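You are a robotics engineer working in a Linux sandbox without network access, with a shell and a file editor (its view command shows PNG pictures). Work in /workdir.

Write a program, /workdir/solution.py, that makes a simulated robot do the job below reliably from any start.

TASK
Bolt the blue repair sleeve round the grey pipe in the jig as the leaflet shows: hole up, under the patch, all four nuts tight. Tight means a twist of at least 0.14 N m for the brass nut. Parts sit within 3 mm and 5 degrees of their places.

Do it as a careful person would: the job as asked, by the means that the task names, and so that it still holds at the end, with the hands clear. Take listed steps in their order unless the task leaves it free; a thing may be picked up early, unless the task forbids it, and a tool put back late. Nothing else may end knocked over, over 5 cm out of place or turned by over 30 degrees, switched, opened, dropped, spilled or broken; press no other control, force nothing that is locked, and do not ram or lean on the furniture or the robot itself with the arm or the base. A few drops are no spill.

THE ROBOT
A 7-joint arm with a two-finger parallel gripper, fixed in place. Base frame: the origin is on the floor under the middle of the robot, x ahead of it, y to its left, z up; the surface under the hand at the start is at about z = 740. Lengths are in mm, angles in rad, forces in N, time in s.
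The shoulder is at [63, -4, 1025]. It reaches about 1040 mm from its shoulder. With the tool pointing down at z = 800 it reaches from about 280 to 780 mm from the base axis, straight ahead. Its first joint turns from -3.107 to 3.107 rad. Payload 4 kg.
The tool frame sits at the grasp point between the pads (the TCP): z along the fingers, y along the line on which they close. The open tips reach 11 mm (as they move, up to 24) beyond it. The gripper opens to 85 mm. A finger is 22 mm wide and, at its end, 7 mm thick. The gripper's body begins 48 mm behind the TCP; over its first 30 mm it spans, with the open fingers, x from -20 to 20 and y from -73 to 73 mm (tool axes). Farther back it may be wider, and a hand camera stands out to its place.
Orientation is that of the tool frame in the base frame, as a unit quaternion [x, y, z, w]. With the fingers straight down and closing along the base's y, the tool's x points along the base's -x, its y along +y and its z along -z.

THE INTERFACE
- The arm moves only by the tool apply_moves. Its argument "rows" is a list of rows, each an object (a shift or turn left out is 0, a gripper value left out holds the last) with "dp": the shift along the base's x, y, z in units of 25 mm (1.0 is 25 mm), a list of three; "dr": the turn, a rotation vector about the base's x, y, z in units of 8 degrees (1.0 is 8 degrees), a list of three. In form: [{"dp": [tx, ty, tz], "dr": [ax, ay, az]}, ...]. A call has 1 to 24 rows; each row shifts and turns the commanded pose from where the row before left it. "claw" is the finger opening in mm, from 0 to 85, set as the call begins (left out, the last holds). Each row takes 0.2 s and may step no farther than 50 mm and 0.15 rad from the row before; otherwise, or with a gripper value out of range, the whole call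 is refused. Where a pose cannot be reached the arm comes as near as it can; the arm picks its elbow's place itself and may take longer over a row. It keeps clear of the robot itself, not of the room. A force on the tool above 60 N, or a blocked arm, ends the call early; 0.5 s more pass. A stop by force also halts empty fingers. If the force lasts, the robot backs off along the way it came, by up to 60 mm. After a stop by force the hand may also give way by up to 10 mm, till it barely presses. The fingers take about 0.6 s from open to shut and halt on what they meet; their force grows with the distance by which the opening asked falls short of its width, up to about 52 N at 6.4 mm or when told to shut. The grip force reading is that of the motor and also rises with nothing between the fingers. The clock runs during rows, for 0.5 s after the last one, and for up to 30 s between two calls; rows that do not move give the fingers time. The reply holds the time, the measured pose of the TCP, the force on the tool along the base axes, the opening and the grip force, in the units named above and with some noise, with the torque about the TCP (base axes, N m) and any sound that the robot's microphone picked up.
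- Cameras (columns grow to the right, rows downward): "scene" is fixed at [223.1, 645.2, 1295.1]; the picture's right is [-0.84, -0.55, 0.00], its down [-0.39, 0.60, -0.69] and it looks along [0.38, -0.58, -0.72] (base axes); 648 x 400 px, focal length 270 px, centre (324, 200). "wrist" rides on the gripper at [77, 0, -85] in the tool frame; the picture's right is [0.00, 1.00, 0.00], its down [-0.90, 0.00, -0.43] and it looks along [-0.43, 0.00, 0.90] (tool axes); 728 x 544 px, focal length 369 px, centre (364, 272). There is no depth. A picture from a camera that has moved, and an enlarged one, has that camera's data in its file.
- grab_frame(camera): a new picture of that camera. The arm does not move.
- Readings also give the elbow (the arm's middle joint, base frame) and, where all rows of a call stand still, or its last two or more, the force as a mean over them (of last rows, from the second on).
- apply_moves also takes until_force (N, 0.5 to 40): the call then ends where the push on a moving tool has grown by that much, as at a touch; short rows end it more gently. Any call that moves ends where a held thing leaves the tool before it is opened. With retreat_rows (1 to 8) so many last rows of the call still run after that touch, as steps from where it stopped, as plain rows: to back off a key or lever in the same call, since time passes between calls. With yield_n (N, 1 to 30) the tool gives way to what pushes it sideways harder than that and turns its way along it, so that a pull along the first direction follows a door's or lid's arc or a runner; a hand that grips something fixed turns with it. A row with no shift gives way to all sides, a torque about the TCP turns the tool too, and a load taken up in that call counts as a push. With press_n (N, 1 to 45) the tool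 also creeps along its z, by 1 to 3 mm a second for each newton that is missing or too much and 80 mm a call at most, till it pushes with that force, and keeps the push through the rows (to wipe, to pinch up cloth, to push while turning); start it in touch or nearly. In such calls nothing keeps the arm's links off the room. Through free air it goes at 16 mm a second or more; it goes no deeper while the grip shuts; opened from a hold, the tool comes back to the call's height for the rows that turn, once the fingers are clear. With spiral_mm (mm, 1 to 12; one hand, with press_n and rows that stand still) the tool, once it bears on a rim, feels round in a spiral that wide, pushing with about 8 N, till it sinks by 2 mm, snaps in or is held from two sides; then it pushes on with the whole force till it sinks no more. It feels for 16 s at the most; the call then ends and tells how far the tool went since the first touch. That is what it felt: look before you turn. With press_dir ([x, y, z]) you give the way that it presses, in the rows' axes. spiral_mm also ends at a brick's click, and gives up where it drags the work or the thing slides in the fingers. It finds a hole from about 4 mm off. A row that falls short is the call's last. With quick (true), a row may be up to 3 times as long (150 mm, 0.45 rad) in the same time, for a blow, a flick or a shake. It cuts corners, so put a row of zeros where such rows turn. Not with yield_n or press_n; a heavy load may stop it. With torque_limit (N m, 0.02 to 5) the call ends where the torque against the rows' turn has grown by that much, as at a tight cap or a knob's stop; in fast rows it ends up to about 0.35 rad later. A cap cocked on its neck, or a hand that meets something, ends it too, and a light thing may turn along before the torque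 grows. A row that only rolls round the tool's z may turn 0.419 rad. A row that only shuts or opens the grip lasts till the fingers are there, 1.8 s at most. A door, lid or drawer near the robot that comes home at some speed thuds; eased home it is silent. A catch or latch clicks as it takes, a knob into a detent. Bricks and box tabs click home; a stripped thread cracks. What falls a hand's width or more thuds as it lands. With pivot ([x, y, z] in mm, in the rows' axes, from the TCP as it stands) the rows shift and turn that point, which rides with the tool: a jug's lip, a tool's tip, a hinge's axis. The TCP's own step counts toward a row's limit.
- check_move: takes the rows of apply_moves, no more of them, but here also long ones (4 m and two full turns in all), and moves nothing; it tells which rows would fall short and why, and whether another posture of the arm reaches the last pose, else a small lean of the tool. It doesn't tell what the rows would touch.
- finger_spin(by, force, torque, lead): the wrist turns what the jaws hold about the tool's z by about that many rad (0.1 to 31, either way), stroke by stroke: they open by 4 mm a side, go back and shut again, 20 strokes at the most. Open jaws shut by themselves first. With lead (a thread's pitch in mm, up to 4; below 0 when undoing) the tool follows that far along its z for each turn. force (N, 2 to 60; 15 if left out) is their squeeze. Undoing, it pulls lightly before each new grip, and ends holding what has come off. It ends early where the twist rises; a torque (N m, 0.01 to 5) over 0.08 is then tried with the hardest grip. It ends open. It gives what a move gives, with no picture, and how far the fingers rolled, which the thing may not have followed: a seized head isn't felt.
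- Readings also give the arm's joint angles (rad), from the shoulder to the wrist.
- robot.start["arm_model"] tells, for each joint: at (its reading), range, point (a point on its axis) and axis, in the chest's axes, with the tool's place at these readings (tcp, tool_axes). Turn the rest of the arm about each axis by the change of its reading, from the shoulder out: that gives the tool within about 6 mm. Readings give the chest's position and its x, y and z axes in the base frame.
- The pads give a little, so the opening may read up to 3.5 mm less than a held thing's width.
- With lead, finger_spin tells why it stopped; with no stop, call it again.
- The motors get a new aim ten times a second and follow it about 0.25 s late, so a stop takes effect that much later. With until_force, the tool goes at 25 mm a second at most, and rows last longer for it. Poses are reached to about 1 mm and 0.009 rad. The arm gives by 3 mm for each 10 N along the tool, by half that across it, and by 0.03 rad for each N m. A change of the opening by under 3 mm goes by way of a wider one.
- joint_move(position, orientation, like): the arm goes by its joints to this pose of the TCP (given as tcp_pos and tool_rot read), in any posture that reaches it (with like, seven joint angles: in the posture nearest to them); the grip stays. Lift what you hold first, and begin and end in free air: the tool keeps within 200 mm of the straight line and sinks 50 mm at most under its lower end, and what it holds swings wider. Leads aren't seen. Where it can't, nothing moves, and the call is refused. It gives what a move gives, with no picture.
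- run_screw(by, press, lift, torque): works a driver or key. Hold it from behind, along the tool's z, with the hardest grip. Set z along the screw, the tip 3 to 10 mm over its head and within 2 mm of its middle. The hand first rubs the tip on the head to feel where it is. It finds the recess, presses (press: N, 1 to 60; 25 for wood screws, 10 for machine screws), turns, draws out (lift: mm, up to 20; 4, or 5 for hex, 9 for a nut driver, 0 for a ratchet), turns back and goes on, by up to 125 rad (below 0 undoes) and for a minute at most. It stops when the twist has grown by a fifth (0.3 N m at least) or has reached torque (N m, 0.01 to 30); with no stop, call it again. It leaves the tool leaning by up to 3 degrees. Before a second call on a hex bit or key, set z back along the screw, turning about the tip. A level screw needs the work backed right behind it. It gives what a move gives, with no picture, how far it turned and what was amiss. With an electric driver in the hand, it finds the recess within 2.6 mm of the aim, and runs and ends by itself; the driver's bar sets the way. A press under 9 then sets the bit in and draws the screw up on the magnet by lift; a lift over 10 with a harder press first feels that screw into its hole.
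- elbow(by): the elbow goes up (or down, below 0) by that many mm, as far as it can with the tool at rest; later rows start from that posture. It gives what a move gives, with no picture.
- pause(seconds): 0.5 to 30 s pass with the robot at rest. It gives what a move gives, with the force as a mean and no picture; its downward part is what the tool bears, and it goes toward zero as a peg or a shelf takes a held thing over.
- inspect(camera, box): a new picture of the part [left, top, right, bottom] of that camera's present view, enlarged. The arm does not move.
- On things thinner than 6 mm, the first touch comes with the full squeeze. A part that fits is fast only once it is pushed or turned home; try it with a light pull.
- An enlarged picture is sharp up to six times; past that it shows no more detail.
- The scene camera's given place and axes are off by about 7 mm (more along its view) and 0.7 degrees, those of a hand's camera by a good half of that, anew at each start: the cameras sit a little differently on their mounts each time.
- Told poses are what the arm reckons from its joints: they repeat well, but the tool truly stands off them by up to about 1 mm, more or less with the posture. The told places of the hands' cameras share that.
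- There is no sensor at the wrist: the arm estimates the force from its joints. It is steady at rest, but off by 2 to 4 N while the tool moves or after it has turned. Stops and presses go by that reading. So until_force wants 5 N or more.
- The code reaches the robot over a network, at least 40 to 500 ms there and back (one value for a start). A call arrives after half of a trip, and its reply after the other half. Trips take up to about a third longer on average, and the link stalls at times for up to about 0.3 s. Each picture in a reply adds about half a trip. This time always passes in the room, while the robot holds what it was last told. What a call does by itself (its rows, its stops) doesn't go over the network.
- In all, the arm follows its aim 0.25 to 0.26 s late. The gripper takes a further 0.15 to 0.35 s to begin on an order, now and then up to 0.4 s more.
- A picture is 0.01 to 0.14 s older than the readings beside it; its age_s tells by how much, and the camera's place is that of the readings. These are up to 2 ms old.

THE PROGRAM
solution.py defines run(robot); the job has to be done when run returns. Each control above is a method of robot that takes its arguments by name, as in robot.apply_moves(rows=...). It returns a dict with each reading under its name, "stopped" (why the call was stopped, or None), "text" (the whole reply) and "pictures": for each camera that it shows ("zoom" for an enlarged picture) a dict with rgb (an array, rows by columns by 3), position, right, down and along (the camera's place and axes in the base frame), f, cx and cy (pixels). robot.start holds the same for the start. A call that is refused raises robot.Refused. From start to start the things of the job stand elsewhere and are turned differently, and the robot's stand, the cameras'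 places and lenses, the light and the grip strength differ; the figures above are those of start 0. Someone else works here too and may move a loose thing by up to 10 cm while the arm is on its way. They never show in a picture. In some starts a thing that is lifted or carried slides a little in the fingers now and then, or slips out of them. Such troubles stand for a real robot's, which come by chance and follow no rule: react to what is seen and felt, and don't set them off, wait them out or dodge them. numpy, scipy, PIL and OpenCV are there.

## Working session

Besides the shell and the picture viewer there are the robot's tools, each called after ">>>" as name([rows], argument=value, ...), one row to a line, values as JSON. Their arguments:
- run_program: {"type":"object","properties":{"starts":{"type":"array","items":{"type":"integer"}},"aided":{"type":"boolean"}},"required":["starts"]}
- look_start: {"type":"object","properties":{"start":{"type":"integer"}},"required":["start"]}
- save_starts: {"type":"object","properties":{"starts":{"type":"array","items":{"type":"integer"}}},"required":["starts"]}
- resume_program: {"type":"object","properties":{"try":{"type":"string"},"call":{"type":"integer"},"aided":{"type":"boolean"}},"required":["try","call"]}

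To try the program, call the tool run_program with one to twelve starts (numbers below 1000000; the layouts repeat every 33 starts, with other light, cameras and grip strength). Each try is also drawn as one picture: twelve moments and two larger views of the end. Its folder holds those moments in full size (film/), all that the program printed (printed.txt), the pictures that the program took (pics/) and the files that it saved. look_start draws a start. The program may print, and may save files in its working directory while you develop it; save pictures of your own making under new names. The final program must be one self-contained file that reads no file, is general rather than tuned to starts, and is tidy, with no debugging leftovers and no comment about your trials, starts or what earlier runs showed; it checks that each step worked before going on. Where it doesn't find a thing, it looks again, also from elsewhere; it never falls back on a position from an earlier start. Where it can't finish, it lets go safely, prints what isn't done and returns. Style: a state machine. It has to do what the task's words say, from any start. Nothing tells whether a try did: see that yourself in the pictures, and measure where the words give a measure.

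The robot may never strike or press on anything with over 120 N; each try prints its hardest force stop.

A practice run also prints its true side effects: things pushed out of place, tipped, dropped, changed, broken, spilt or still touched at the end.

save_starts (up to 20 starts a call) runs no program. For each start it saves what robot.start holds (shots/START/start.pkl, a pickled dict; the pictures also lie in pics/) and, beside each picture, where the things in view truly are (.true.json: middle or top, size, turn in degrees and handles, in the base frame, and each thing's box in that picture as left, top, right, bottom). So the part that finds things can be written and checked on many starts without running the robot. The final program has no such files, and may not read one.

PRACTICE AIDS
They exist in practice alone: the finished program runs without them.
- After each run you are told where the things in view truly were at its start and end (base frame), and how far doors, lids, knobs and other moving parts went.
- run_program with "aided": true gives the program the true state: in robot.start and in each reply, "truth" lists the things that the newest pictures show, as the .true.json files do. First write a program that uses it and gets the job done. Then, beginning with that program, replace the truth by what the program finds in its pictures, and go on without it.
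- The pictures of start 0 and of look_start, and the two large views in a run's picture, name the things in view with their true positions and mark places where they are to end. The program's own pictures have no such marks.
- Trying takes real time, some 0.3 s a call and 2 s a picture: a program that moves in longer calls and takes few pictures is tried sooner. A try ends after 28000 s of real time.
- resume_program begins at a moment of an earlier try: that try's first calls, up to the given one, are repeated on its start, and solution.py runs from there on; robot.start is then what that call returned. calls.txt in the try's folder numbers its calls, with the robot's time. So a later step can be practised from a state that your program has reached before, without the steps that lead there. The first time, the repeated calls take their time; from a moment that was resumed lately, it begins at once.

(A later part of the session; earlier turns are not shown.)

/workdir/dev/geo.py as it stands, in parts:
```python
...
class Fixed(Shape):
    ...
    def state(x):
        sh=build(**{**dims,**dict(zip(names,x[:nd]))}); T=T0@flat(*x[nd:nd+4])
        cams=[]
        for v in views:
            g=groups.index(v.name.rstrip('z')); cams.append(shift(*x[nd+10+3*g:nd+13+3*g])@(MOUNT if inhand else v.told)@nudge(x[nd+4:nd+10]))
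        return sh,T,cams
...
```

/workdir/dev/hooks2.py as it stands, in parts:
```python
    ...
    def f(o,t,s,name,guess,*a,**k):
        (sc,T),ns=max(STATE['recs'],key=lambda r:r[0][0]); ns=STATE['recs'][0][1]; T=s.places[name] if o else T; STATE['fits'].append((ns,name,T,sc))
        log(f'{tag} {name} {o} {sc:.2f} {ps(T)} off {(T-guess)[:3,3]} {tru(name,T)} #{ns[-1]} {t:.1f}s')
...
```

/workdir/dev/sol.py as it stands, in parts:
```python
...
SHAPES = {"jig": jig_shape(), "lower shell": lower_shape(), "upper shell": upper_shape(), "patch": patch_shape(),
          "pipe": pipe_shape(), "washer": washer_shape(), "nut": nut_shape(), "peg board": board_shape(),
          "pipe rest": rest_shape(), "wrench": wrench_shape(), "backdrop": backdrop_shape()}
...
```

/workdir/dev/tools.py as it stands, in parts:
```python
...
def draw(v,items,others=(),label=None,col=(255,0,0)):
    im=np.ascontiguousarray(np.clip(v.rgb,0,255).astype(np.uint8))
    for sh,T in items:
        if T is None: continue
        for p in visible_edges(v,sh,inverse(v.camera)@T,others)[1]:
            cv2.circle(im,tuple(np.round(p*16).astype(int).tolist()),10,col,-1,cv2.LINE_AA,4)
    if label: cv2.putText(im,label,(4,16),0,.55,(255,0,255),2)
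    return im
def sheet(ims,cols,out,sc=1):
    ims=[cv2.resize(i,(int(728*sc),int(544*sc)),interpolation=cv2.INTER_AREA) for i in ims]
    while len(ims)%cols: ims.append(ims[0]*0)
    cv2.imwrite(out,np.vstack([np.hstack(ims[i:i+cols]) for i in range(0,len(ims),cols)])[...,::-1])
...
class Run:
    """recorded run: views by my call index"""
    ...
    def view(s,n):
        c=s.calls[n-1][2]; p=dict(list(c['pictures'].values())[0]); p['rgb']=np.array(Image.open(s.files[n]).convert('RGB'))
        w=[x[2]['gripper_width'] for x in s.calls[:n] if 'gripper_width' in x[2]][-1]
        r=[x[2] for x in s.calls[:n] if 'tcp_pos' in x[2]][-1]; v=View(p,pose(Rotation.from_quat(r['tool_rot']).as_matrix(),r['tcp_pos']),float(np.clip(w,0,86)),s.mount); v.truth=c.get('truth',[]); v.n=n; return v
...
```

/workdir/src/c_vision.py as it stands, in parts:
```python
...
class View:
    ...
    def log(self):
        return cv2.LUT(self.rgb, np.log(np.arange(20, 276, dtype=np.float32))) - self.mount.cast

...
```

>>> run_program(starts=[191,224,95,337,341,88,56,60], aided=true)

```text
start 191: the program ran to its end; ended at 548 s after 321 calls; force stops 0; side effects: none; picture: runs/022_start191/film.png
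truly, at the start (base frame, mm): studded lower shell middle [540.0, 180.0, 766.0], turned -8.0 degrees; holed grey pipe middle [602.0, 430.0, 753.0], turned 91.0 degrees; rubber patch middle [633.0, 414.0, 748.0], turned -79.0 degrees; arched upper shell middle [677.0, 136.0, 750.0], turned -64.0 degrees; thick washer middle [568.0, 438.0, 767.0], turned -88.0 degrees; thick washer middle [570.0, 398.0, 767.0], turned -88.0 degrees; thick washer middle [571.0, 358.0, 767.0], turned -88.0 degrees; thick washer middle [572.0, 318.0, 767.0], turned -88.0 degrees; brass nut middle [528.0, 437.0, 771.0], turned -88.0 degrees; brass nut middle [530.0, 397.0, 771.0], turned -88.0 degrees; brass nut middle [531.0, 357.0, 771.0], turned -88.0 degrees; brass nut middle [532.0, 317.0, 771.0], turned -88.0 degrees
truly, at the end (base frame, mm): studded lower shell middle [705.0, 330.0, 776.0], turned -90.0 degrees; holed grey pipe middle [705.0, 329.0, 772.0], turned -90.0 degrees; rubber patch middle [705.0, 330.0, 780.0], turned -90.0 degrees; arched upper shell middle [705.0, 329.0, 782.0], turned -90.0 degrees; thick washer middle [570.0, 398.0, 767.0], turned -88.0 degrees; thick washer middle [571.0, 358.0, 767.0], turned -88.0 degrees; thick washer middle [572.0, 318.0, 767.0], turned -88.0 degrees; brass nut middle [528.0, 437.0, 771.0], turned -88.0 degrees; brass nut middle [530.0, 397.0, 771.0], turned -88.0 degrees; brass nut middle [531.0, 357.0, 771.0], turned -88.0 degrees; brass nut middle [532.0, 317.0, 771.0], turned -88.0 degrees; tee socket wrench middle [799.0, 179.0, 808.0], turned -93.0 degrees; wrench block middle [799.0, 179.0, 760.0], turned -93.0 degrees; peg board middle [550.0, 377.0, 755.0], turned -88.0 degrees; sleeve leaflet middle [985.0,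 337.0, 873.0], turned -101.0 degrees; pipe rest middle [710.0, 530.0, 752.0], turned 0.0 degrees
centre_patch: the patch does not come to the middle
centre_patch: the patch does not come to the middle
centre_patch: the patch does not come to the middle
Not done: the last checks

start 224: the program ran to its end; ended at 684 s after 374 calls; force stops 0; side effects: none; picture: runs/022_start224/film.png
truly, at the start (base frame, mm): studded lower shell middle [540.0, 180.0, 766.0], turned -8.0 degrees; holed grey pipe middle [602.0, 430.0, 753.0], turned 91.0 degrees; rubber patch middle [633.0, 414.0, 748.0], turned -79.0 degrees; arched upper shell middle [677.0, 136.0, 750.0], turned -64.0 degrees; thick washer middle [568.0, 438.0, 767.0], turned -88.0 degrees; thick washer middle [570.0, 398.0, 767.0], turned -88.0 degrees; thick washer middle [571.0, 358.0, 767.0], turned -88.0 degrees; thick washer middle [572.0, 318.0, 767.0], turned -88.0 degrees; brass nut middle [528.0, 437.0, 771.0], turned -88.0 degrees; brass nut middle [530.0, 397.0, 771.0], turned -88.0 degrees; brass nut middle [531.0, 357.0, 771.0], turned -88.0 degrees; brass nut middle [532.0, 317.0, 771.0], turned -88.0 degrees; peg board middle [550.0, 377.0, 755.0], turned -88.0 degrees; tee socket wrench middle [799.0, 179.0, 808.0], turned -93.0 degrees; wrench block middle [799.0, 179.0, 760.0], turned -93.0 degrees
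truly, at the end (base frame, mm): studded lower shell middle [705.0, 330.0, 776.0], turned -90.0 degrees; holed grey pipe middle [705.0, 329.0, 772.0], turned -90.0 degrees; rubber patch middle [705.0, 329.0, 780.0], turned -90.0 degrees; arched upper shell middle [705.0, 329.0, 782.0], turned 90.0 degrees; thick washer middle [568.0, 438.0, 767.0], turned -88.0 degrees; thick washer middle [570.0, 398.0, 767.0], turned -88.0 degrees; thick washer middle [571.0, 358.0, 767.0], turned -88.0 degrees; thick washer middle [572.0, 318.0, 767.0], turned -88.0 degrees; brass nut middle [528.0, 437.0, 771.0], turned -88.0 degrees; brass nut middle [530.0, 397.0, 771.0], turned -88.0 degrees; brass nut middle [531.0, 357.0, 771.0], turned -88.0 degrees; brass nut middle [532.0, 317.0, 771.0], turned -88.0 degrees; tee socket wrench middle [799.0, 179.0, 808.0], turned -93.0 degrees; wrench block middle [799.0, 179.0, 760.0], turned -93.0 degrees; peg board middle [550.0, 377.0, 755.0], turned -88.0 degrees; sleeve leaflet middle [985.0, 337.0, 873.0], turned -101.0 degrees
centre_patch: the patch does not come to the middle
centre_patch: the patch does not come to the middle
centre_patch: the patch does not come to the middle
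Not done: the last checks

start 95: the program ran to its end; ended at 530 s after 317 calls; force stops 0; side effects: none; picture: runs/022_start95/film.png
truly, at the start (base frame, mm): studded lower shell middle [545.0, 77.0, 766.0], turned -38.0 degrees; holed grey pipe middle [538.0, 490.0, 768.0], turned 103.0 degrees; rubber patch middle [523.0, 476.0, 748.0], turned 21.0 degrees; arched upper shell middle [660.0, 102.0, 750.0], turned 87.0 degrees; thick washer middle [602.0, 329.0, 767.0], turned -105.0 degrees; thick washer middle [591.0, 290.0, 767.0], turned -105.0 degrees; thick washer middle [581.0, 251.0, 767.0], turned -105.0 degrees; thick washer middle [571.0, 213.0, 767.0], turned -105.0 degrees; brass nut middle [563.0, 339.0, 771.0], turned -105.0 degrees; brass nut middle [543.0, 262.0, 771.0], turned -105.0 degrees; brass nut middle [532.0, 223.0, 771.0], turned -105.0 degrees; peg board middle [567.0, 276.0, 755.0], turned -105.0 degrees; tee socket wrench middle [750.0, 96.0, 808.0], turned -92.0 degrees; wrench block middle [750.0, 96.0, 760.0], turned -92.0 degrees
truly, at the end (base frame, mm): studded lower shell middle [705.0, 280.0, 776.0], turned -90.0 degrees; holed grey pipe middle [705.0, 279.0, 772.0], turned -90.0 degrees; rubber patch middle [706.0, 277.0, 780.0], turned -90.0 degrees; arched upper shell middle [706.0, 281.0, 782.0], turned 90.0 degrees; thick washer middle [602.0, 329.0, 767.0], turned -105.0 degrees; thick washer middle [591.0, 290.0, 767.0], turned -105.0 degrees; thick washer middle [581.0, 251.0, 767.0], turned -105.0 degrees; thick washer middle [571.0, 213.0, 767.0], turned -105.0 degrees; brass nut middle [563.0, 339.0, 771.0], turned -105.0 degrees; brass nut middle [553.0, 300.0, 771.0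], turned -105.0 degrees; brass nut middle [543.0, 262.0, 771.0], turned -105.0 degrees; brass nut middle [532.0, 223.0, 771.0], turned -105.0 degrees; tee socket wrench middle [750.0, 96.0, 808.0], turned -92.0 degrees; wrench block middle [750.0, 96.0, 760.0], turned -92.0 degrees; peg board middle [567.0, 276.0, 755.0], turned -105.0 degrees; pipe rest middle [710.0, 480.0, 752.0], turned 0.0 degrees
centre_patch: the patch does not come to the middle
centre_patch: the patch does not come to the middle
centre_patch: the patch does not come to the middle
Not done: the last checks

start 337: the program ran to its end; ended at 1782 s after 545 calls; force stops 0; side effects: none; picture: runs/022_start337/film.png
truly, at the start (base frame, mm): studded lower shell middle [564.0, 184.0, 766.0], turned 1.0 degrees; holed grey pipe middle [523.0, 589.0, 768.0], turned -144.0 degrees; rubber patch middle [485.0, 555.0, 748.0], turned -90.0 degrees; arched upper shell middle [651.0, 157.0, 750.0], turned 164.0 degrees; thick washer middle [515.0, 440.0, 767.0], turned -90.0 degrees; thick washer middle [515.0, 400.0, 767.0], turned -90.0 degrees; thick washer middle [515.0, 360.0, 767.0], turned -90.0 degrees; thick washer middle [515.0, 320.0, 767.0], turned -90.0 degrees; brass nut middle [475.0, 440.0, 771.0], turned -90.0 degrees; brass nut middle [475.0, 400.0, 771.0], turned -90.0 degrees; brass nut middle [475.0, 360.0, 771.0], turned -90.0 degrees; brass nut middle [475.0, 320.0, 771.0], turned -90.0 degrees; tee socket wrench middle [745.0, 185.0, 808.0], turned -90.0 degrees; wrench block middle [745.0, 185.0, 760.0], turned -90.0 degrees; peg board middle [495.0, 380.0, 755.0], turned -90.0 degrees
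truly, at the end (base frame, mm): studded lower shell middle [565.0, 188.0, 766.0], turned 1.0 degrees; holed grey pipe middle [523.0, 589.0, 768.0], turned -144.0 degrees; rubber patch middle [485.0, 555.0, 748.0], turned -90.0 degrees; arched upper shell middle [651.0, 157.0, 750.0], turned 164.0 degrees; thick washer middle [515.0, 440.0, 767.0], turned -90.0 degrees; thick washer middle [515.0, 400.0, 767.0], turned -90.0 degrees; thick washer middle [515.0, 360.0, 767.0], turned -90.0 degrees; thick washer middle [515.0, 320.0, 767.0], turned -90.0 degrees; brass nut middle [475.0, 440.0, 771.0], turned -90.0 degrees; brass nut middle [475.0, 400.0, 771.0], turned -90.0 degrees; brass nut middle [475.0, 360.0, 771.0], turned -90.0 degrees; brass nut middle [475.0, 320.0, 771.0], turned -90.0 degrees; tee socket wrench middle [745.0, 185.0, 808.0], turned -90.0 degrees; wrench block middle [745.0, 185.0, 760.0], turned -90.0 degrees; peg board middle [495.0, 380.0, 755.0], turned -90.0 degrees; sleeve leaflet middle [904.0, 380.0, 873.0], turned -90.0 degrees
clear_jig: the fingers did not close on the patch
clear_jig: the fingers did not close on the patch
clear_jig: the patch is not where it was seen
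clear_jig: the fingers did not close on the patch
clear_jig: the fingers did not close on the patch
clear_jig: the fingers did not close on the patch
clear_jig: the fingers did not close on the patch
clear_jig: the fingers did not close on the patch
clear_jig: the fingers did not close on the patch
clear_jig: the patch is not to be found
Not done: fitting the lower shell, fitting the pipe, fitting the patch, fitting the upper shell, fitting the washer 1, fitting the washer 2, fitting the washer 3, fitting the washer 4, fitting the nut 1, fitting the nut 2, fitting the nut 3, fitting the nut 4, tightening the nut 1, tightening the nut 2, tightening the nut 3, tightening the nut 4

start 341: the program ran to its end; ended at 602 s after 347 calls; force stops 0; side effects: none; picture: runs/022_start341/film.png
truly, at the start (base frame, mm): studded lower shell middle [396.0, 1.0, 766.0], turned -145.0 degrees; holed grey pipe middle [504.0, 405.0, 758.0], turned -83.0 degrees; rubber patch middle [391.0, 310.0, 748.0], turned 150.0 degrees; arched upper shell middle [539.0, -9.0, 750.0], turned -112.0 degrees; thick washer middle [462.0, 231.0, 767.0], turned -88.0 degrees; thick washer middle [463.0, 191.0, 767.0], turned -88.0 degrees; thick washer middle [464.0, 151.0, 767.0], turned -88.0 degrees; thick washer middle [465.0, 111.0, 767.0], turned -88.0 degrees; brass nut middle [422.0, 230.0, 771.0], turned -88.0 degrees; brass nut middle [423.0, 190.0, 771.0], turned -88.0 degrees; brass nut middle [424.0, 150.0, 771.0], turned -88.0 degrees; brass nut middle [425.0, 110.0, 771.0], turned -88.0 degrees; tee socket wrench middle [650.0, 19.0, 808.0], turned -94.0 degrees; wrench block middle [650.0, 19.0, 760.0], turned -94.0 degrees; peg board middle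 [444.0, 171.0, 755.0], turned -88.0 degrees
truly, at the end (base frame, mm): studded lower shell middle [555.0, 180.0, 776.0], turned -90.0 degrees; holed grey pipe middle [555.0, 180.0, 772.0], turned -90.0 degrees; rubber patch middle [555.0, 182.0, 780.0], turned 90.0 degrees; arched upper shell middle [555.0, 181.0, 782.0], turned -90.0 degrees; thick washer middle [463.0, 191.0, 767.0], turned -88.0 degrees; thick washer middle [464.0, 151.0, 767.0], turned -88.0 degrees; thick washer middle [465.0, 111.0, 767.0], turned -88.0 degrees; brass nut middle [422.0, 230.0, 771.0], turned -88.0 degrees; brass nut middle [423.0, 190.0, 771.0], turned -88.0 degrees; brass nut middle [424.0, 150.0, 771.0], turned -88.0 degrees; brass nut middle [425.0, 110.0, 771.0], turned -88.0 degrees; tee socket wrench middle [650.0, 19.0, 808.0], turned -94.0 degrees; peg board middle [444.0, 171.0, 755.0], turned -88.0 degrees; wrench block middle [650.0, 19.0, 760.0], turned -94.0 degrees; sleeve leaflet middle [834.0, 158.0, 873.0], turned -81.0 degrees; pipe rest middle [516.0, 368.0, 752.0], turned 21.0 degrees
centre_patch: the patch does not come to the middle
centre_patch: the patch does not come to the middle
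centre_patch: the patch does not come to the middle
Not done: the last checks

start 88: the program ran to its end; ended at 623 s after 364 calls; force stops 0; side effects: none; picture: runs/022_start88/film.png
truly, at the start (base frame, mm): studded lower shell middle [530.0, 231.0, 766.0], turned 24.0 degrees; holed grey pipe middle [591.0, 619.0, 753.0], turned -174.0 degrees; rubber patch middle [436.0, 520.0, 748.0], turned -8.0 degrees; arched upper shell middle [700.0, 424.0, 750.0], turned 97.0 degrees; thick washer middle [437.0, 402.0, 767.0], turned -93.0 degrees; thick washer middle [435.0, 362.0, 767.0], turned -93.0 degrees; thick washer middle [433.0, 322.0, 767.0], turned -93.0 degrees; thick washer middle [430.0, 282.0, 767.0], turned -93.0 degrees; brass nut middle [397.0, 404.0, 771.0], turned -93.0 degrees; brass nut middle [395.0, 364.0, 771.0], turned -93.0 degrees; brass nut middle [393.0, 324.0, 771.0], turned -93.0 degrees; brass nut middle [391.0, 284.0, 771.0], turned -93.0 degrees; tee socket wrench middle [716.0, 196.0, 808.0], turned -97.0 degrees
truly, at the end (base frame, mm): studded lower shell middle [605.0, 380.0, 776.0], turned 90.0 degrees; holed grey pipe middle [605.0, 379.0, 772.0], turned 90.0 degrees; rubber patch middle [604.0, 379.0, 780.0], turned -90.0 degrees; arched upper shell middle [605.0, 379.0, 782.0], turned 90.0 degrees; thick washer middle [437.0, 402.0, 767.0], turned -93.0 degrees; thick washer middle [435.0, 362.0, 767.0], turned -93.0 degrees; thick washer middle [433.0, 322.0, 767.0], turned -93.0 degrees; thick washer middle [430.0, 282.0, 767.0], turned -93.0 degrees; brass nut middle [397.0, 404.0, 771.0], turned -93.0 degrees; brass nut middle [395.0, 364.0, 771.0], turned -93.0 degrees;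 brass nut middle [393.0, 324.0, 771.0], turned -93.0 degrees; brass nut middle [391.0, 284.0, 771.0], turned -93.0 degrees; tee socket wrench middle [716.0, 196.0, 808.0], turned -97.0 degrees; wrench block middle [716.0, 196.0, 760.0], turned -97.0 degrees; peg board middle [414.0, 343.0, 755.0], turned -93.0 degrees; pipe rest middle [610.0, 579.0, 752.0], turned 1.0 degrees
patch: the arm stopped (stopped in row 12: the held thing left the tool; the commanded pose is now the measured one)
centre_patch: the patch does not come to the middle
centre_patch: the patch does not come to the middle
centre_patch: the patch does not come to the middle
Not done: the last checks

start 56: the program ran to its end; ended at 564 s after 332 calls; force stops 0; side effects: none; picture: runs/022_start56/film.png
truly, at the start (base frame, mm): studded lower shell middle [459.0, -5.0, 766.0], turned -5.0 degrees; holed grey pipe middle [543.0, 322.0, 760.0], turned -175.0 degrees; rubber patch middle [433.0, 332.0, 748.0], turned -78.0 degrees; arched upper shell middle [575.0, -24.0, 750.0], turned 0.0 degrees; thick washer middle [491.0, 251.0, 767.0], turned -72.0 degrees; thick washer middle [504.0, 213.0, 767.0], turned -72.0 degrees; thick washer middle [517.0, 175.0, 767.0], turned -72.0 degrees; thick washer middle [529.0, 137.0, 767.0], turned -72.0 degrees; brass nut middle [453.0, 239.0, 771.0], turned -72.0 degrees; brass nut middle [466.0, 201.0, 771.0], turned -72.0 degrees; brass nut middle [479.0, 163.0, 771.0], turned -72.0 degrees; brass nut middle [491.0, 125.0, 771.0], turned -72.0 degrees; tee socket wrench middle [656.0, 3.0, 808.0], turned -99.0 degrees; peg board middle [491.0, 188.0, 755.0], turned -72.0 degrees; wrench block middle [656.0, 3.0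, 760.0], turned -99.0 degrees
truly, at the end (base frame, mm): studded lower shell middle [605.0, 180.0, 776.0], turned 90.0 degrees; holed grey pipe middle [605.0, 179.0, 772.0], turned 90.0 degrees; rubber patch middle [605.0, 178.0, 780.0], turned -90.0 degrees; arched upper shell middle [605.0, 179.0, 782.0], turned -90.0 degrees; thick washer middle [491.0, 251.0, 767.0], turned -72.0 degrees; thick washer middle [504.0, 213.0, 767.0], turned -72.0 degrees; thick washer middle [517.0, 175.0, 767.0], turned -72.0 degrees; thick washer middle [529.0, 137.0, 767.0], turned -72.0 degrees; brass nut middle [453.0, 239.0, 771.0], turned -72.0 degrees; brass nut middle [466.0, 201.0, 771.0], turned -72.0 degrees; brass nut middle [479.0, 163.0, 771.0], turned -72.0 degrees; brass nut middle [491.0, 125.0, 771.0], turned -72.0 degrees; tee socket wrench middle [656.0, 3.0, 808.0], turned -99.0 degrees; wrench block middle [656.0, 3.0, 760.0], turned -99.0 degrees; peg board middle [491.0, 188.0, 755.0], turned -72.0 degrees; sleeve leaflet middle [861.0, 206.0, 873.0], turned -94.0 degrees
centre_patch: the patch does not come to the middle
centre_patch: the patch does not come to the middle
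centre_patch: the patch does not come to the middle
Not done: the last checks

start 60: the program ran to its end; ended at 507 s after 311 calls; force stops 0; side effects: none; picture: runs/022_start60/film.png
truly, at the start (base frame, mm): studded lower shell middle [484.0, 145.0, 766.0], turned 134.0 degrees; holed grey pipe middle [595.0, 463.0, 753.0], turned 9.0 degrees; rubber patch middle [566.0, 275.0, 748.0], turned 134.0 degrees; arched upper shell middle [598.0, 140.0, 750.0], turned 161.0 degrees; thick washer middle [488.0, 367.0, 767.0], turned -85.0 degrees; thick washer middle [492.0, 328.0, 767.0], turned -85.0 degrees; thick washer middle [496.0, 288.0, 767.0], turned -85.0 degrees; thick washer middle [500.0, 248.0, 767.0], turned -85.0 degrees; brass nut middle [448.0, 364.0, 771.0], turned -85.0 degrees; brass nut middle [452.0, 324.0, 771.0], turned -85.0 degrees; brass nut middle [456.0, 284.0, 771.0], turned -85.0 degrees; brass nut middle [460.0, 244.0, 771.0], turned -85.0 degrees; peg board middle [474.0, 306.0, 755.0], turned -85.0 degrees; tee socket wrench middle [751.0, 127.0, 808.0], turned -85.0 degrees
truly, at the end (base frame, mm): studded lower shell middle [655.0, 330.0, 776.0], turned 90.0 degrees; holed grey pipe middle [655.0, 329.0, 772.0], turned -90.0 degrees; rubber patch middle [655.0, 326.0, 780.0], turned 90.0 degrees; arched upper shell middle [655.0, 329.0, 782.0], turned 90.0 degrees; thick washer middle [488.0, 367.0, 767.0], turned -85.0 degrees; thick washer middle [492.0, 328.0, 767.0], turned -85.0 degrees; thick washer middle [496.0, 288.0, 767.0], turned -85.0 degrees; thick washer middle [500.0, 248.0, 767.0], turned -85.0 degrees; brass nut middle [448.0, 364.0, 771.0], turned -85.0 degrees;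 brass nut middle [452.0, 324.0, 771.0], turned -85.0 degrees; brass nut middle [456.0, 284.0, 771.0], turned -85.0 degrees; brass nut middle [460.0, 244.0, 771.0], turned -85.0 degrees; tee socket wrench middle [751.0, 127.0, 808.0], turned -85.0 degrees; wrench block middle [751.0, 127.0, 760.0], turned -85.0 degrees; peg board middle [474.0, 306.0, 755.0], turned -85.0 degrees; sleeve leaflet middle [912.0, 325.0, 873.0], turned -94.0 degrees
centre_patch: the patch does not come to the middle
centre_patch: the patch does not come to the middle
centre_patch: the patch does not come to the middle
Not done: the last checks
```

```bash
cd /workdir && cp /tmp/solution_v9.py solution.py; for s in 95 60 341; do echo == $s; grep -h "INJECT\|MOUTH\|TUCKED" runs/022_start$s/log.txt | head -12 | sed "s/[()',]//g; s/\.0//g" | cut -c1-130; done; grep -A9 "^TUCK$" runs/022_start60/log.txt | head -22 | cut -c1-150
```

```text
== 95
INJECT patch off -1.7772799835584299
MOUTH 1 [ 4.9 -1.6] truth [patch -3 2  pipe -2 2 shell 0 0] #155
MOUTH -1 [3.5 2.2] truth [patch 3 2  pipe 2 2 shell -0 0] #159
TUCKED [ pipe [705 282 772] 2 patch [705 281 780] 2 shell [706 278 782] 0]
MOUTH 1 [3.6 2.3] truth [patch -2 3  pipe -1 2 shell -1 0] #198
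MOUTH -1 [3.1 1.2] truth [patch 2 3  pipe 1 2 shell 1 0] #202
TUCKED [ pipe [705 282 772] 4 patch [705 281 780] 1 shell [706 279 782] 0]
MOUTH 1 [3.5 0.5] truth [patch -2 3  pipe 0 2 shell -1 0] #241
MOUTH -1 [4.2 0.7] truth [patch 2 3  pipe -0 2 shell 1 0] #245
TUCKED [ pipe [705 280 772] 1 patch [706 279 780] 3 shell [706 281 782] 0]
MOUTH 1 [ 6.4 -0.8] truth [patch -3 3  pipe -1 0 shell 1 0] #286
MOUTH -1 [3.3 1.8] truth [patch 3 3  pipe 1 0 shell -1 0] #290
== 60
INJECT patch off -3.4611366782581463
MOUTH 1 [6.1 0.7] truth [patch -3 3  pipe 0 2 shell 1 0] #149
MOUTH -1 [4.3 0.8] truth [patch 3 3  pipe -0 2 shell -1 0] #153
TUCKED [ pipe [655 333 772] 5 patch [655 329 780] 1 shell [655 330 782] 0]
MOUTH 1 [5.2 0.8] truth [patch -3 1  pipe 0 2 shell 0 0] #192
MOUTH -1 [4.  0.3] truth [patch 3 1  pipe -0 2 shell -0 0] #196
TUCKED [ pipe [655 333 772] 2 patch [655 329 780] 1 shell [655 330 782] 0]
MOUTH 1 [4.7 0.1] truth [patch -3 3  pipe 0 1 shell 0 0] #235
MOUTH -1 [4.5 1.2] truth [patch 3 3  pipe -0 1 shell -0 0] #241
TUCKED [ pipe [655 331 772] 5 patch [654 328 780] 2 shell [655 329 782] 0]
MOUTH 1 [ 4.2 -1.4] truth [patch -4 3  pipe -1 0 shell -1 0] #280
MOUTH -1 [5.4 2.4] truth [patch 4 3  pipe 1 0 shell 1 0] #284
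== 341
INJECT patch off 1.6525017698958933
MOUTH 1 [3.3 0.3] truth [patch 3 1  pipe 0 5 shell 0 0] #215
MOUTH -1 [3.4 0.3] truth [patch -3 1  pipe -0 5 shell -0 0] #219
TUCKED [ pipe [555 181 772] 7 patch [555 184 780] 1 shell [556 182 782] 0]
MOUTH 1 [ 7.  -1.9] truth [patch 1 0  pipe -2 7 shell 2 0] #258
MOUTH -1 [-0.1  2.9] truth [patch -1 0  pipe 2 7 shell -2 0] #262
TUCKED [ pipe [555 179 772] 7 patch [555 181 780] 0 shell [555 179 782] 0]
MOUTH 1 [ 1.  -0.8] truth [patch 1 0  pipe -1 7 shell -1 0] #287
MOUTH -1 [3.9 1.3] truth [patch -1 0  pipe 1 7 shell 1 0] #291
TUCKED [ pipe [555 180 772] 8 patch [555 182 780] 1 shell [555 181 782] 0]
MOUTH 1 [2.2 0.4] truth [patch 2 1  pipe 0 8 shell 1 0] #316
MOUTH -1 [ 1.7 -0.1] truth [patch -2 1  pipe -0 8 shell -1 0] #320
TUCK
  #164 apply_moves {'rows': 24, 'claw': 0.0} t 301.8 [654.3, 384.2, 890.2] F [1.2, 0.1, 0.7] T [0.24, 0.13, -0.11] w 0.0 42.4  
  #165 apply_moves {'rows': 6, 'claw': 0.0} t 303.7 [654.4, 383.5, 865.1] F [0.6, 0.2, 2.2] T [0.03, 0.03, 0.01] w 0.0 41.8  
  #166 apply_moves {'rows': 12, 'until_force': 6} t 306.7 [655.1, 382.9, 809.0] F [-2.5, 0.8, 2.6] T [-0.36, -0.06, 0.06] w 0.0 46.4  
  #167 apply_moves {'rows': 1} t 307.5 [655.1, 384.3, 810.3] F [-1.0, 0.9, -2.1] T [-0.04, -0.16, -0.03] w 0.0 41.7  
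  #168 apply_moves {'rows': 3, 'until_force': 8} t 308.7 [655.0, 370.9, 811.1] F [1.1, 0.6, 0.8] T [0.0, 0.33, 0.03] w 0.0 42.8  
  #169 apply_moves {'rows': 1} t 309.5 [655.6, 383.3, 812.5] F [1.5, -0.6, 1.0] T [0.04, 0.32, 0.0] w 0.0 42.6  
  #170 apply_moves {'rows': 6} t 311.3 [655.0, 383.8, 867.4] F [0.8, 0.7, 1.6] T [-0.05, 0.09, -0.01] w 0.0 42.1  
  #171 grab_frame 
TUCKED [(' pipe', [655.0, 333.0, 772.0], 5), ('patch', [655.0, 329.0, 780.0], 1), ('shell', [655.0, 330.0, 782.0], 0)]
--
TUCK
  #207 apply_moves {'rows': 24, 'claw': 0.0} t 361.7 [655.2, 383.3, 890.6] F [-0.3, -0.2, -1.2] T [0.13, 0.09, -0.02] w 0.0 42.9  
  #208 apply_moves {'rows': 6, 'claw': 0.0} t 363.5 [654.5, 382.9, 866.0] F [-0.4, 0.7, -1.1] T [-0.12, -0.03, -0.04] w 0.0 42.3  
  #209 apply_moves {'rows': 12, 'until_force': 6} t 366.5 [654.4, 383.1, 809.0] F [-0.8, -1.1, 3.2] T [0.02, 0.25, -0.01] w 0.0 46.1  
  #210 apply_moves {'rows': 1} t 367.4 [654.8, 383.7, 811.2] F [0.5, -0.3, -0.9] T [0.07, 0.2, 0.04] w 0.0 42.9  
  #211 apply_moves {'rows': 3, 'until_force': 8} t 368.6 [654.7, 370.8, 811.3] F [-0.7, 1.3, 1.0] T [-0.15, -0.18, -0.04] w 0.0 45.0  
  #212 apply_moves {'rows': 1} t 369.5 [654.2, 383.6, 812.3] F [-0.4, 0.7, 1.1] T [-0.07, -0.35, 0.1] w 0.0 42.4  
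  #213 apply_moves {'rows': 6} t 371.3 [654.4, 383.7, 868.1] F [-0.7, 0.3, 1.0] T [-0.17, -0.48, -0.05] w 0.0 42.3  
  #214 grab_frame 
TUCKED [(' pipe', [655.0, 333.0, 772.0], 2), ('patch', [655.0, 329.0, 780.0], 1), ('shell', [655.0, 330.0, 782.0], 0)]
--
```

```bash
cd /workdir && grep -h "patch" runs/022_start337/log.txt | grep -v PLAN | head -16 | sed 's/ off \[[^]]*\]//' | cut -c1-170; cd dev; python3 - <<'E'
from tools import *
import re
ims=[]
for d in ('022_start95','022_start60','022_start341'):
    r=Run(d); ns=[int(x) for x in re.findall(r'MOUTH.*#(\d+)',open(r.d+'/log.txt').read())]
    for n in ns[:2]: ims.append(draw(r.view(n),[],label=f'{d} {n}'))
r=Run('022_start337')
for ns,name,T,sc in [f for f in r.state['fits'] if f[1]=='patch'][:1]:
    for n in ns: ims.append(draw(r.view(n),[(SHAPES['patch'],T)],label=f'337 {n} {sc:.2f}'))
sheet(ims,3,'/workdir/pics/m.png',0.6)
E
```

```text
DETECT patch [0.47, 0.4, 0.29, 0.27] [377.3 612.8 753.7] yaw -90.0 tilt 168.6 truth [485.0, 555.0, 748.0] -90 tilt 0 d=122.2 93.7s
EXAMINE patch False 0.36 [390.2 625.0 755.1] yaw -89.9 tilt 107.7 truth [485.0, 555.0, 748.0] -90 tilt 0 d=117.8 #56 5.8s
EXAMINE patch True 0.61 [559.0 184.0 760.2] yaw -179.1 tilt 0.0 truth [485.0, 555.0, 748.0] -90 tilt 0 d=378.3 #64 14.9s
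CONFIRM patch False 0.26 [559.1 182.4 760.0] yaw -179.2 tilt 0.0 truth [485.0, 555.0, 748.0] -90 tilt 0 d=379.9 #66 0.3s
EXAMINE patch True 0.63 [559.4 183.9 759.3] yaw -179.1 tilt 0.0 truth [485.0, 555.0, 748.0] -90 tilt 0 d=378.5 #76 14.6s
CONFIRM patch True 0.43 [562.4 184.8 759.2] yaw -179.1 tilt 0.0 truth [485.0, 555.0, 748.0] -90 tilt 0 d=378.2 #78 0.3s
TROUBLE the fingers did not close on the patch
CONFIRM patch True 0.43 [565.5 184.1 759.1] yaw -179.5 tilt 0.0 truth [485.0, 555.0, 748.0] -90 tilt 0 d=379.5 #92 0.3s
CONFIRM patch False 0.42 [563.8 184.8 759.1] yaw -179.1 tilt 0.0 truth [485.0, 555.0, 748.0] -90 tilt 0 d=378.5 #96 0.4s
EXAMINE patch True 0.59 [559.9 184.0 760.1] yaw -179.1 tilt 0.0 truth [485.0, 555.0, 748.0] -90 tilt 0 d=378.5 #106 17.6s
CONFIRM patch True 0.50 [563.7 183.9 760.0] yaw -179.1 tilt 0.0 truth [485.0, 555.0, 748.0] -90 tilt 0 d=379.3 #108 0.4s
TROUBLE the fingers did not close on the patch
CONFIRM patch False 0.09 [564.2 186.7 760.1] yaw 175.5 tilt 0.0 truth [485.0, 555.0, 748.0] -90 tilt 0 d=376.7 #122 0.3s
EXAMINE patch False 0.55 [561.4 192.9 762.3] yaw 1.2 tilt 174.7 truth [485.0, 555.0, 748.0] -90 tilt 0 d=370.1 #130 16.9s
DETECT patch [0.42, 0.37, 0.34, 0.33] [562.6 190.2 766.1] yaw -178.9 tilt 146.8 truth [485.0, 555.0, 748.0] -90 tilt 0 d=372.9 106.4s
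EXAMINE patch True 0.79 [560.4 192.8 760.2] yaw -178.9 tilt 0.0 truth [485.0, 555.0, 748.0] -90 tilt 0 d=370.0 #148 18.6s
```

```bash
cd /workdir; ls; ls src dev; wc -l src/*.py; cat build.sh
```

```text
K.sh
L.sh
build.sh
dev
mont.py
pics
runs
shots
solution.py
src
start0
tru.py
dev:
S.sh
base0.py
bias.py
data.py
ed.py
f_small.py
geo.py
hooks.py
hooks2.py
jt.py
layouts.py
m_all.py
m_fin.py
m_jig.py
mont.py
o1.txt
o2.txt
poses.py
r_small.py
replay.py
s12.py
s14.py
s15.py
s16.py
s17.py
s18.py
sc.py
short.py
show.py
sol.py
sv.py
t1.py
t2.py
t_all.py
t_cal.py
t_credit.py
t_credit2.py
t_det.py
t_fall.py
t_hold.py
t_mc.py
t_patch.py
t_patch2.py
t_pipe.py
t_plan.py
t_plaus.py
t_rank.py
t_roll.py
t_seam.py
t_sil.py
t_small.py
t_sv.py
t_tum.py
t_wide.py
tools.py
x1.py
x2.py
x3.py
x4.py
x5.py
x6.py

src:
a_geometry.py
b_parts.py
c_vision.py
d_arm.py
e_grips.py
f_bench.py
g_hand.py
h_job.py
   247 src/a_geometry.py
   249 src/b_parts.py
   587 src/c_vision.py
   170 src/d_arm.py
    66 src/e_grips.py
   265 src/f_bench.py
   262 src/g_hand.py
   335 src/h_job.py
  2181 total
#!/bin/bash
# build.sh [dev files...]: dev/sol.py is always the plain concatenation; solution.py gets the dev files appended
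cd /workdir; cat src/[a-z]_*.py > dev/sol.py; cat dev/sol.py "$@" > solution.py; python3 -c "import ast;ast.parse(open('solution.py').read())"
```

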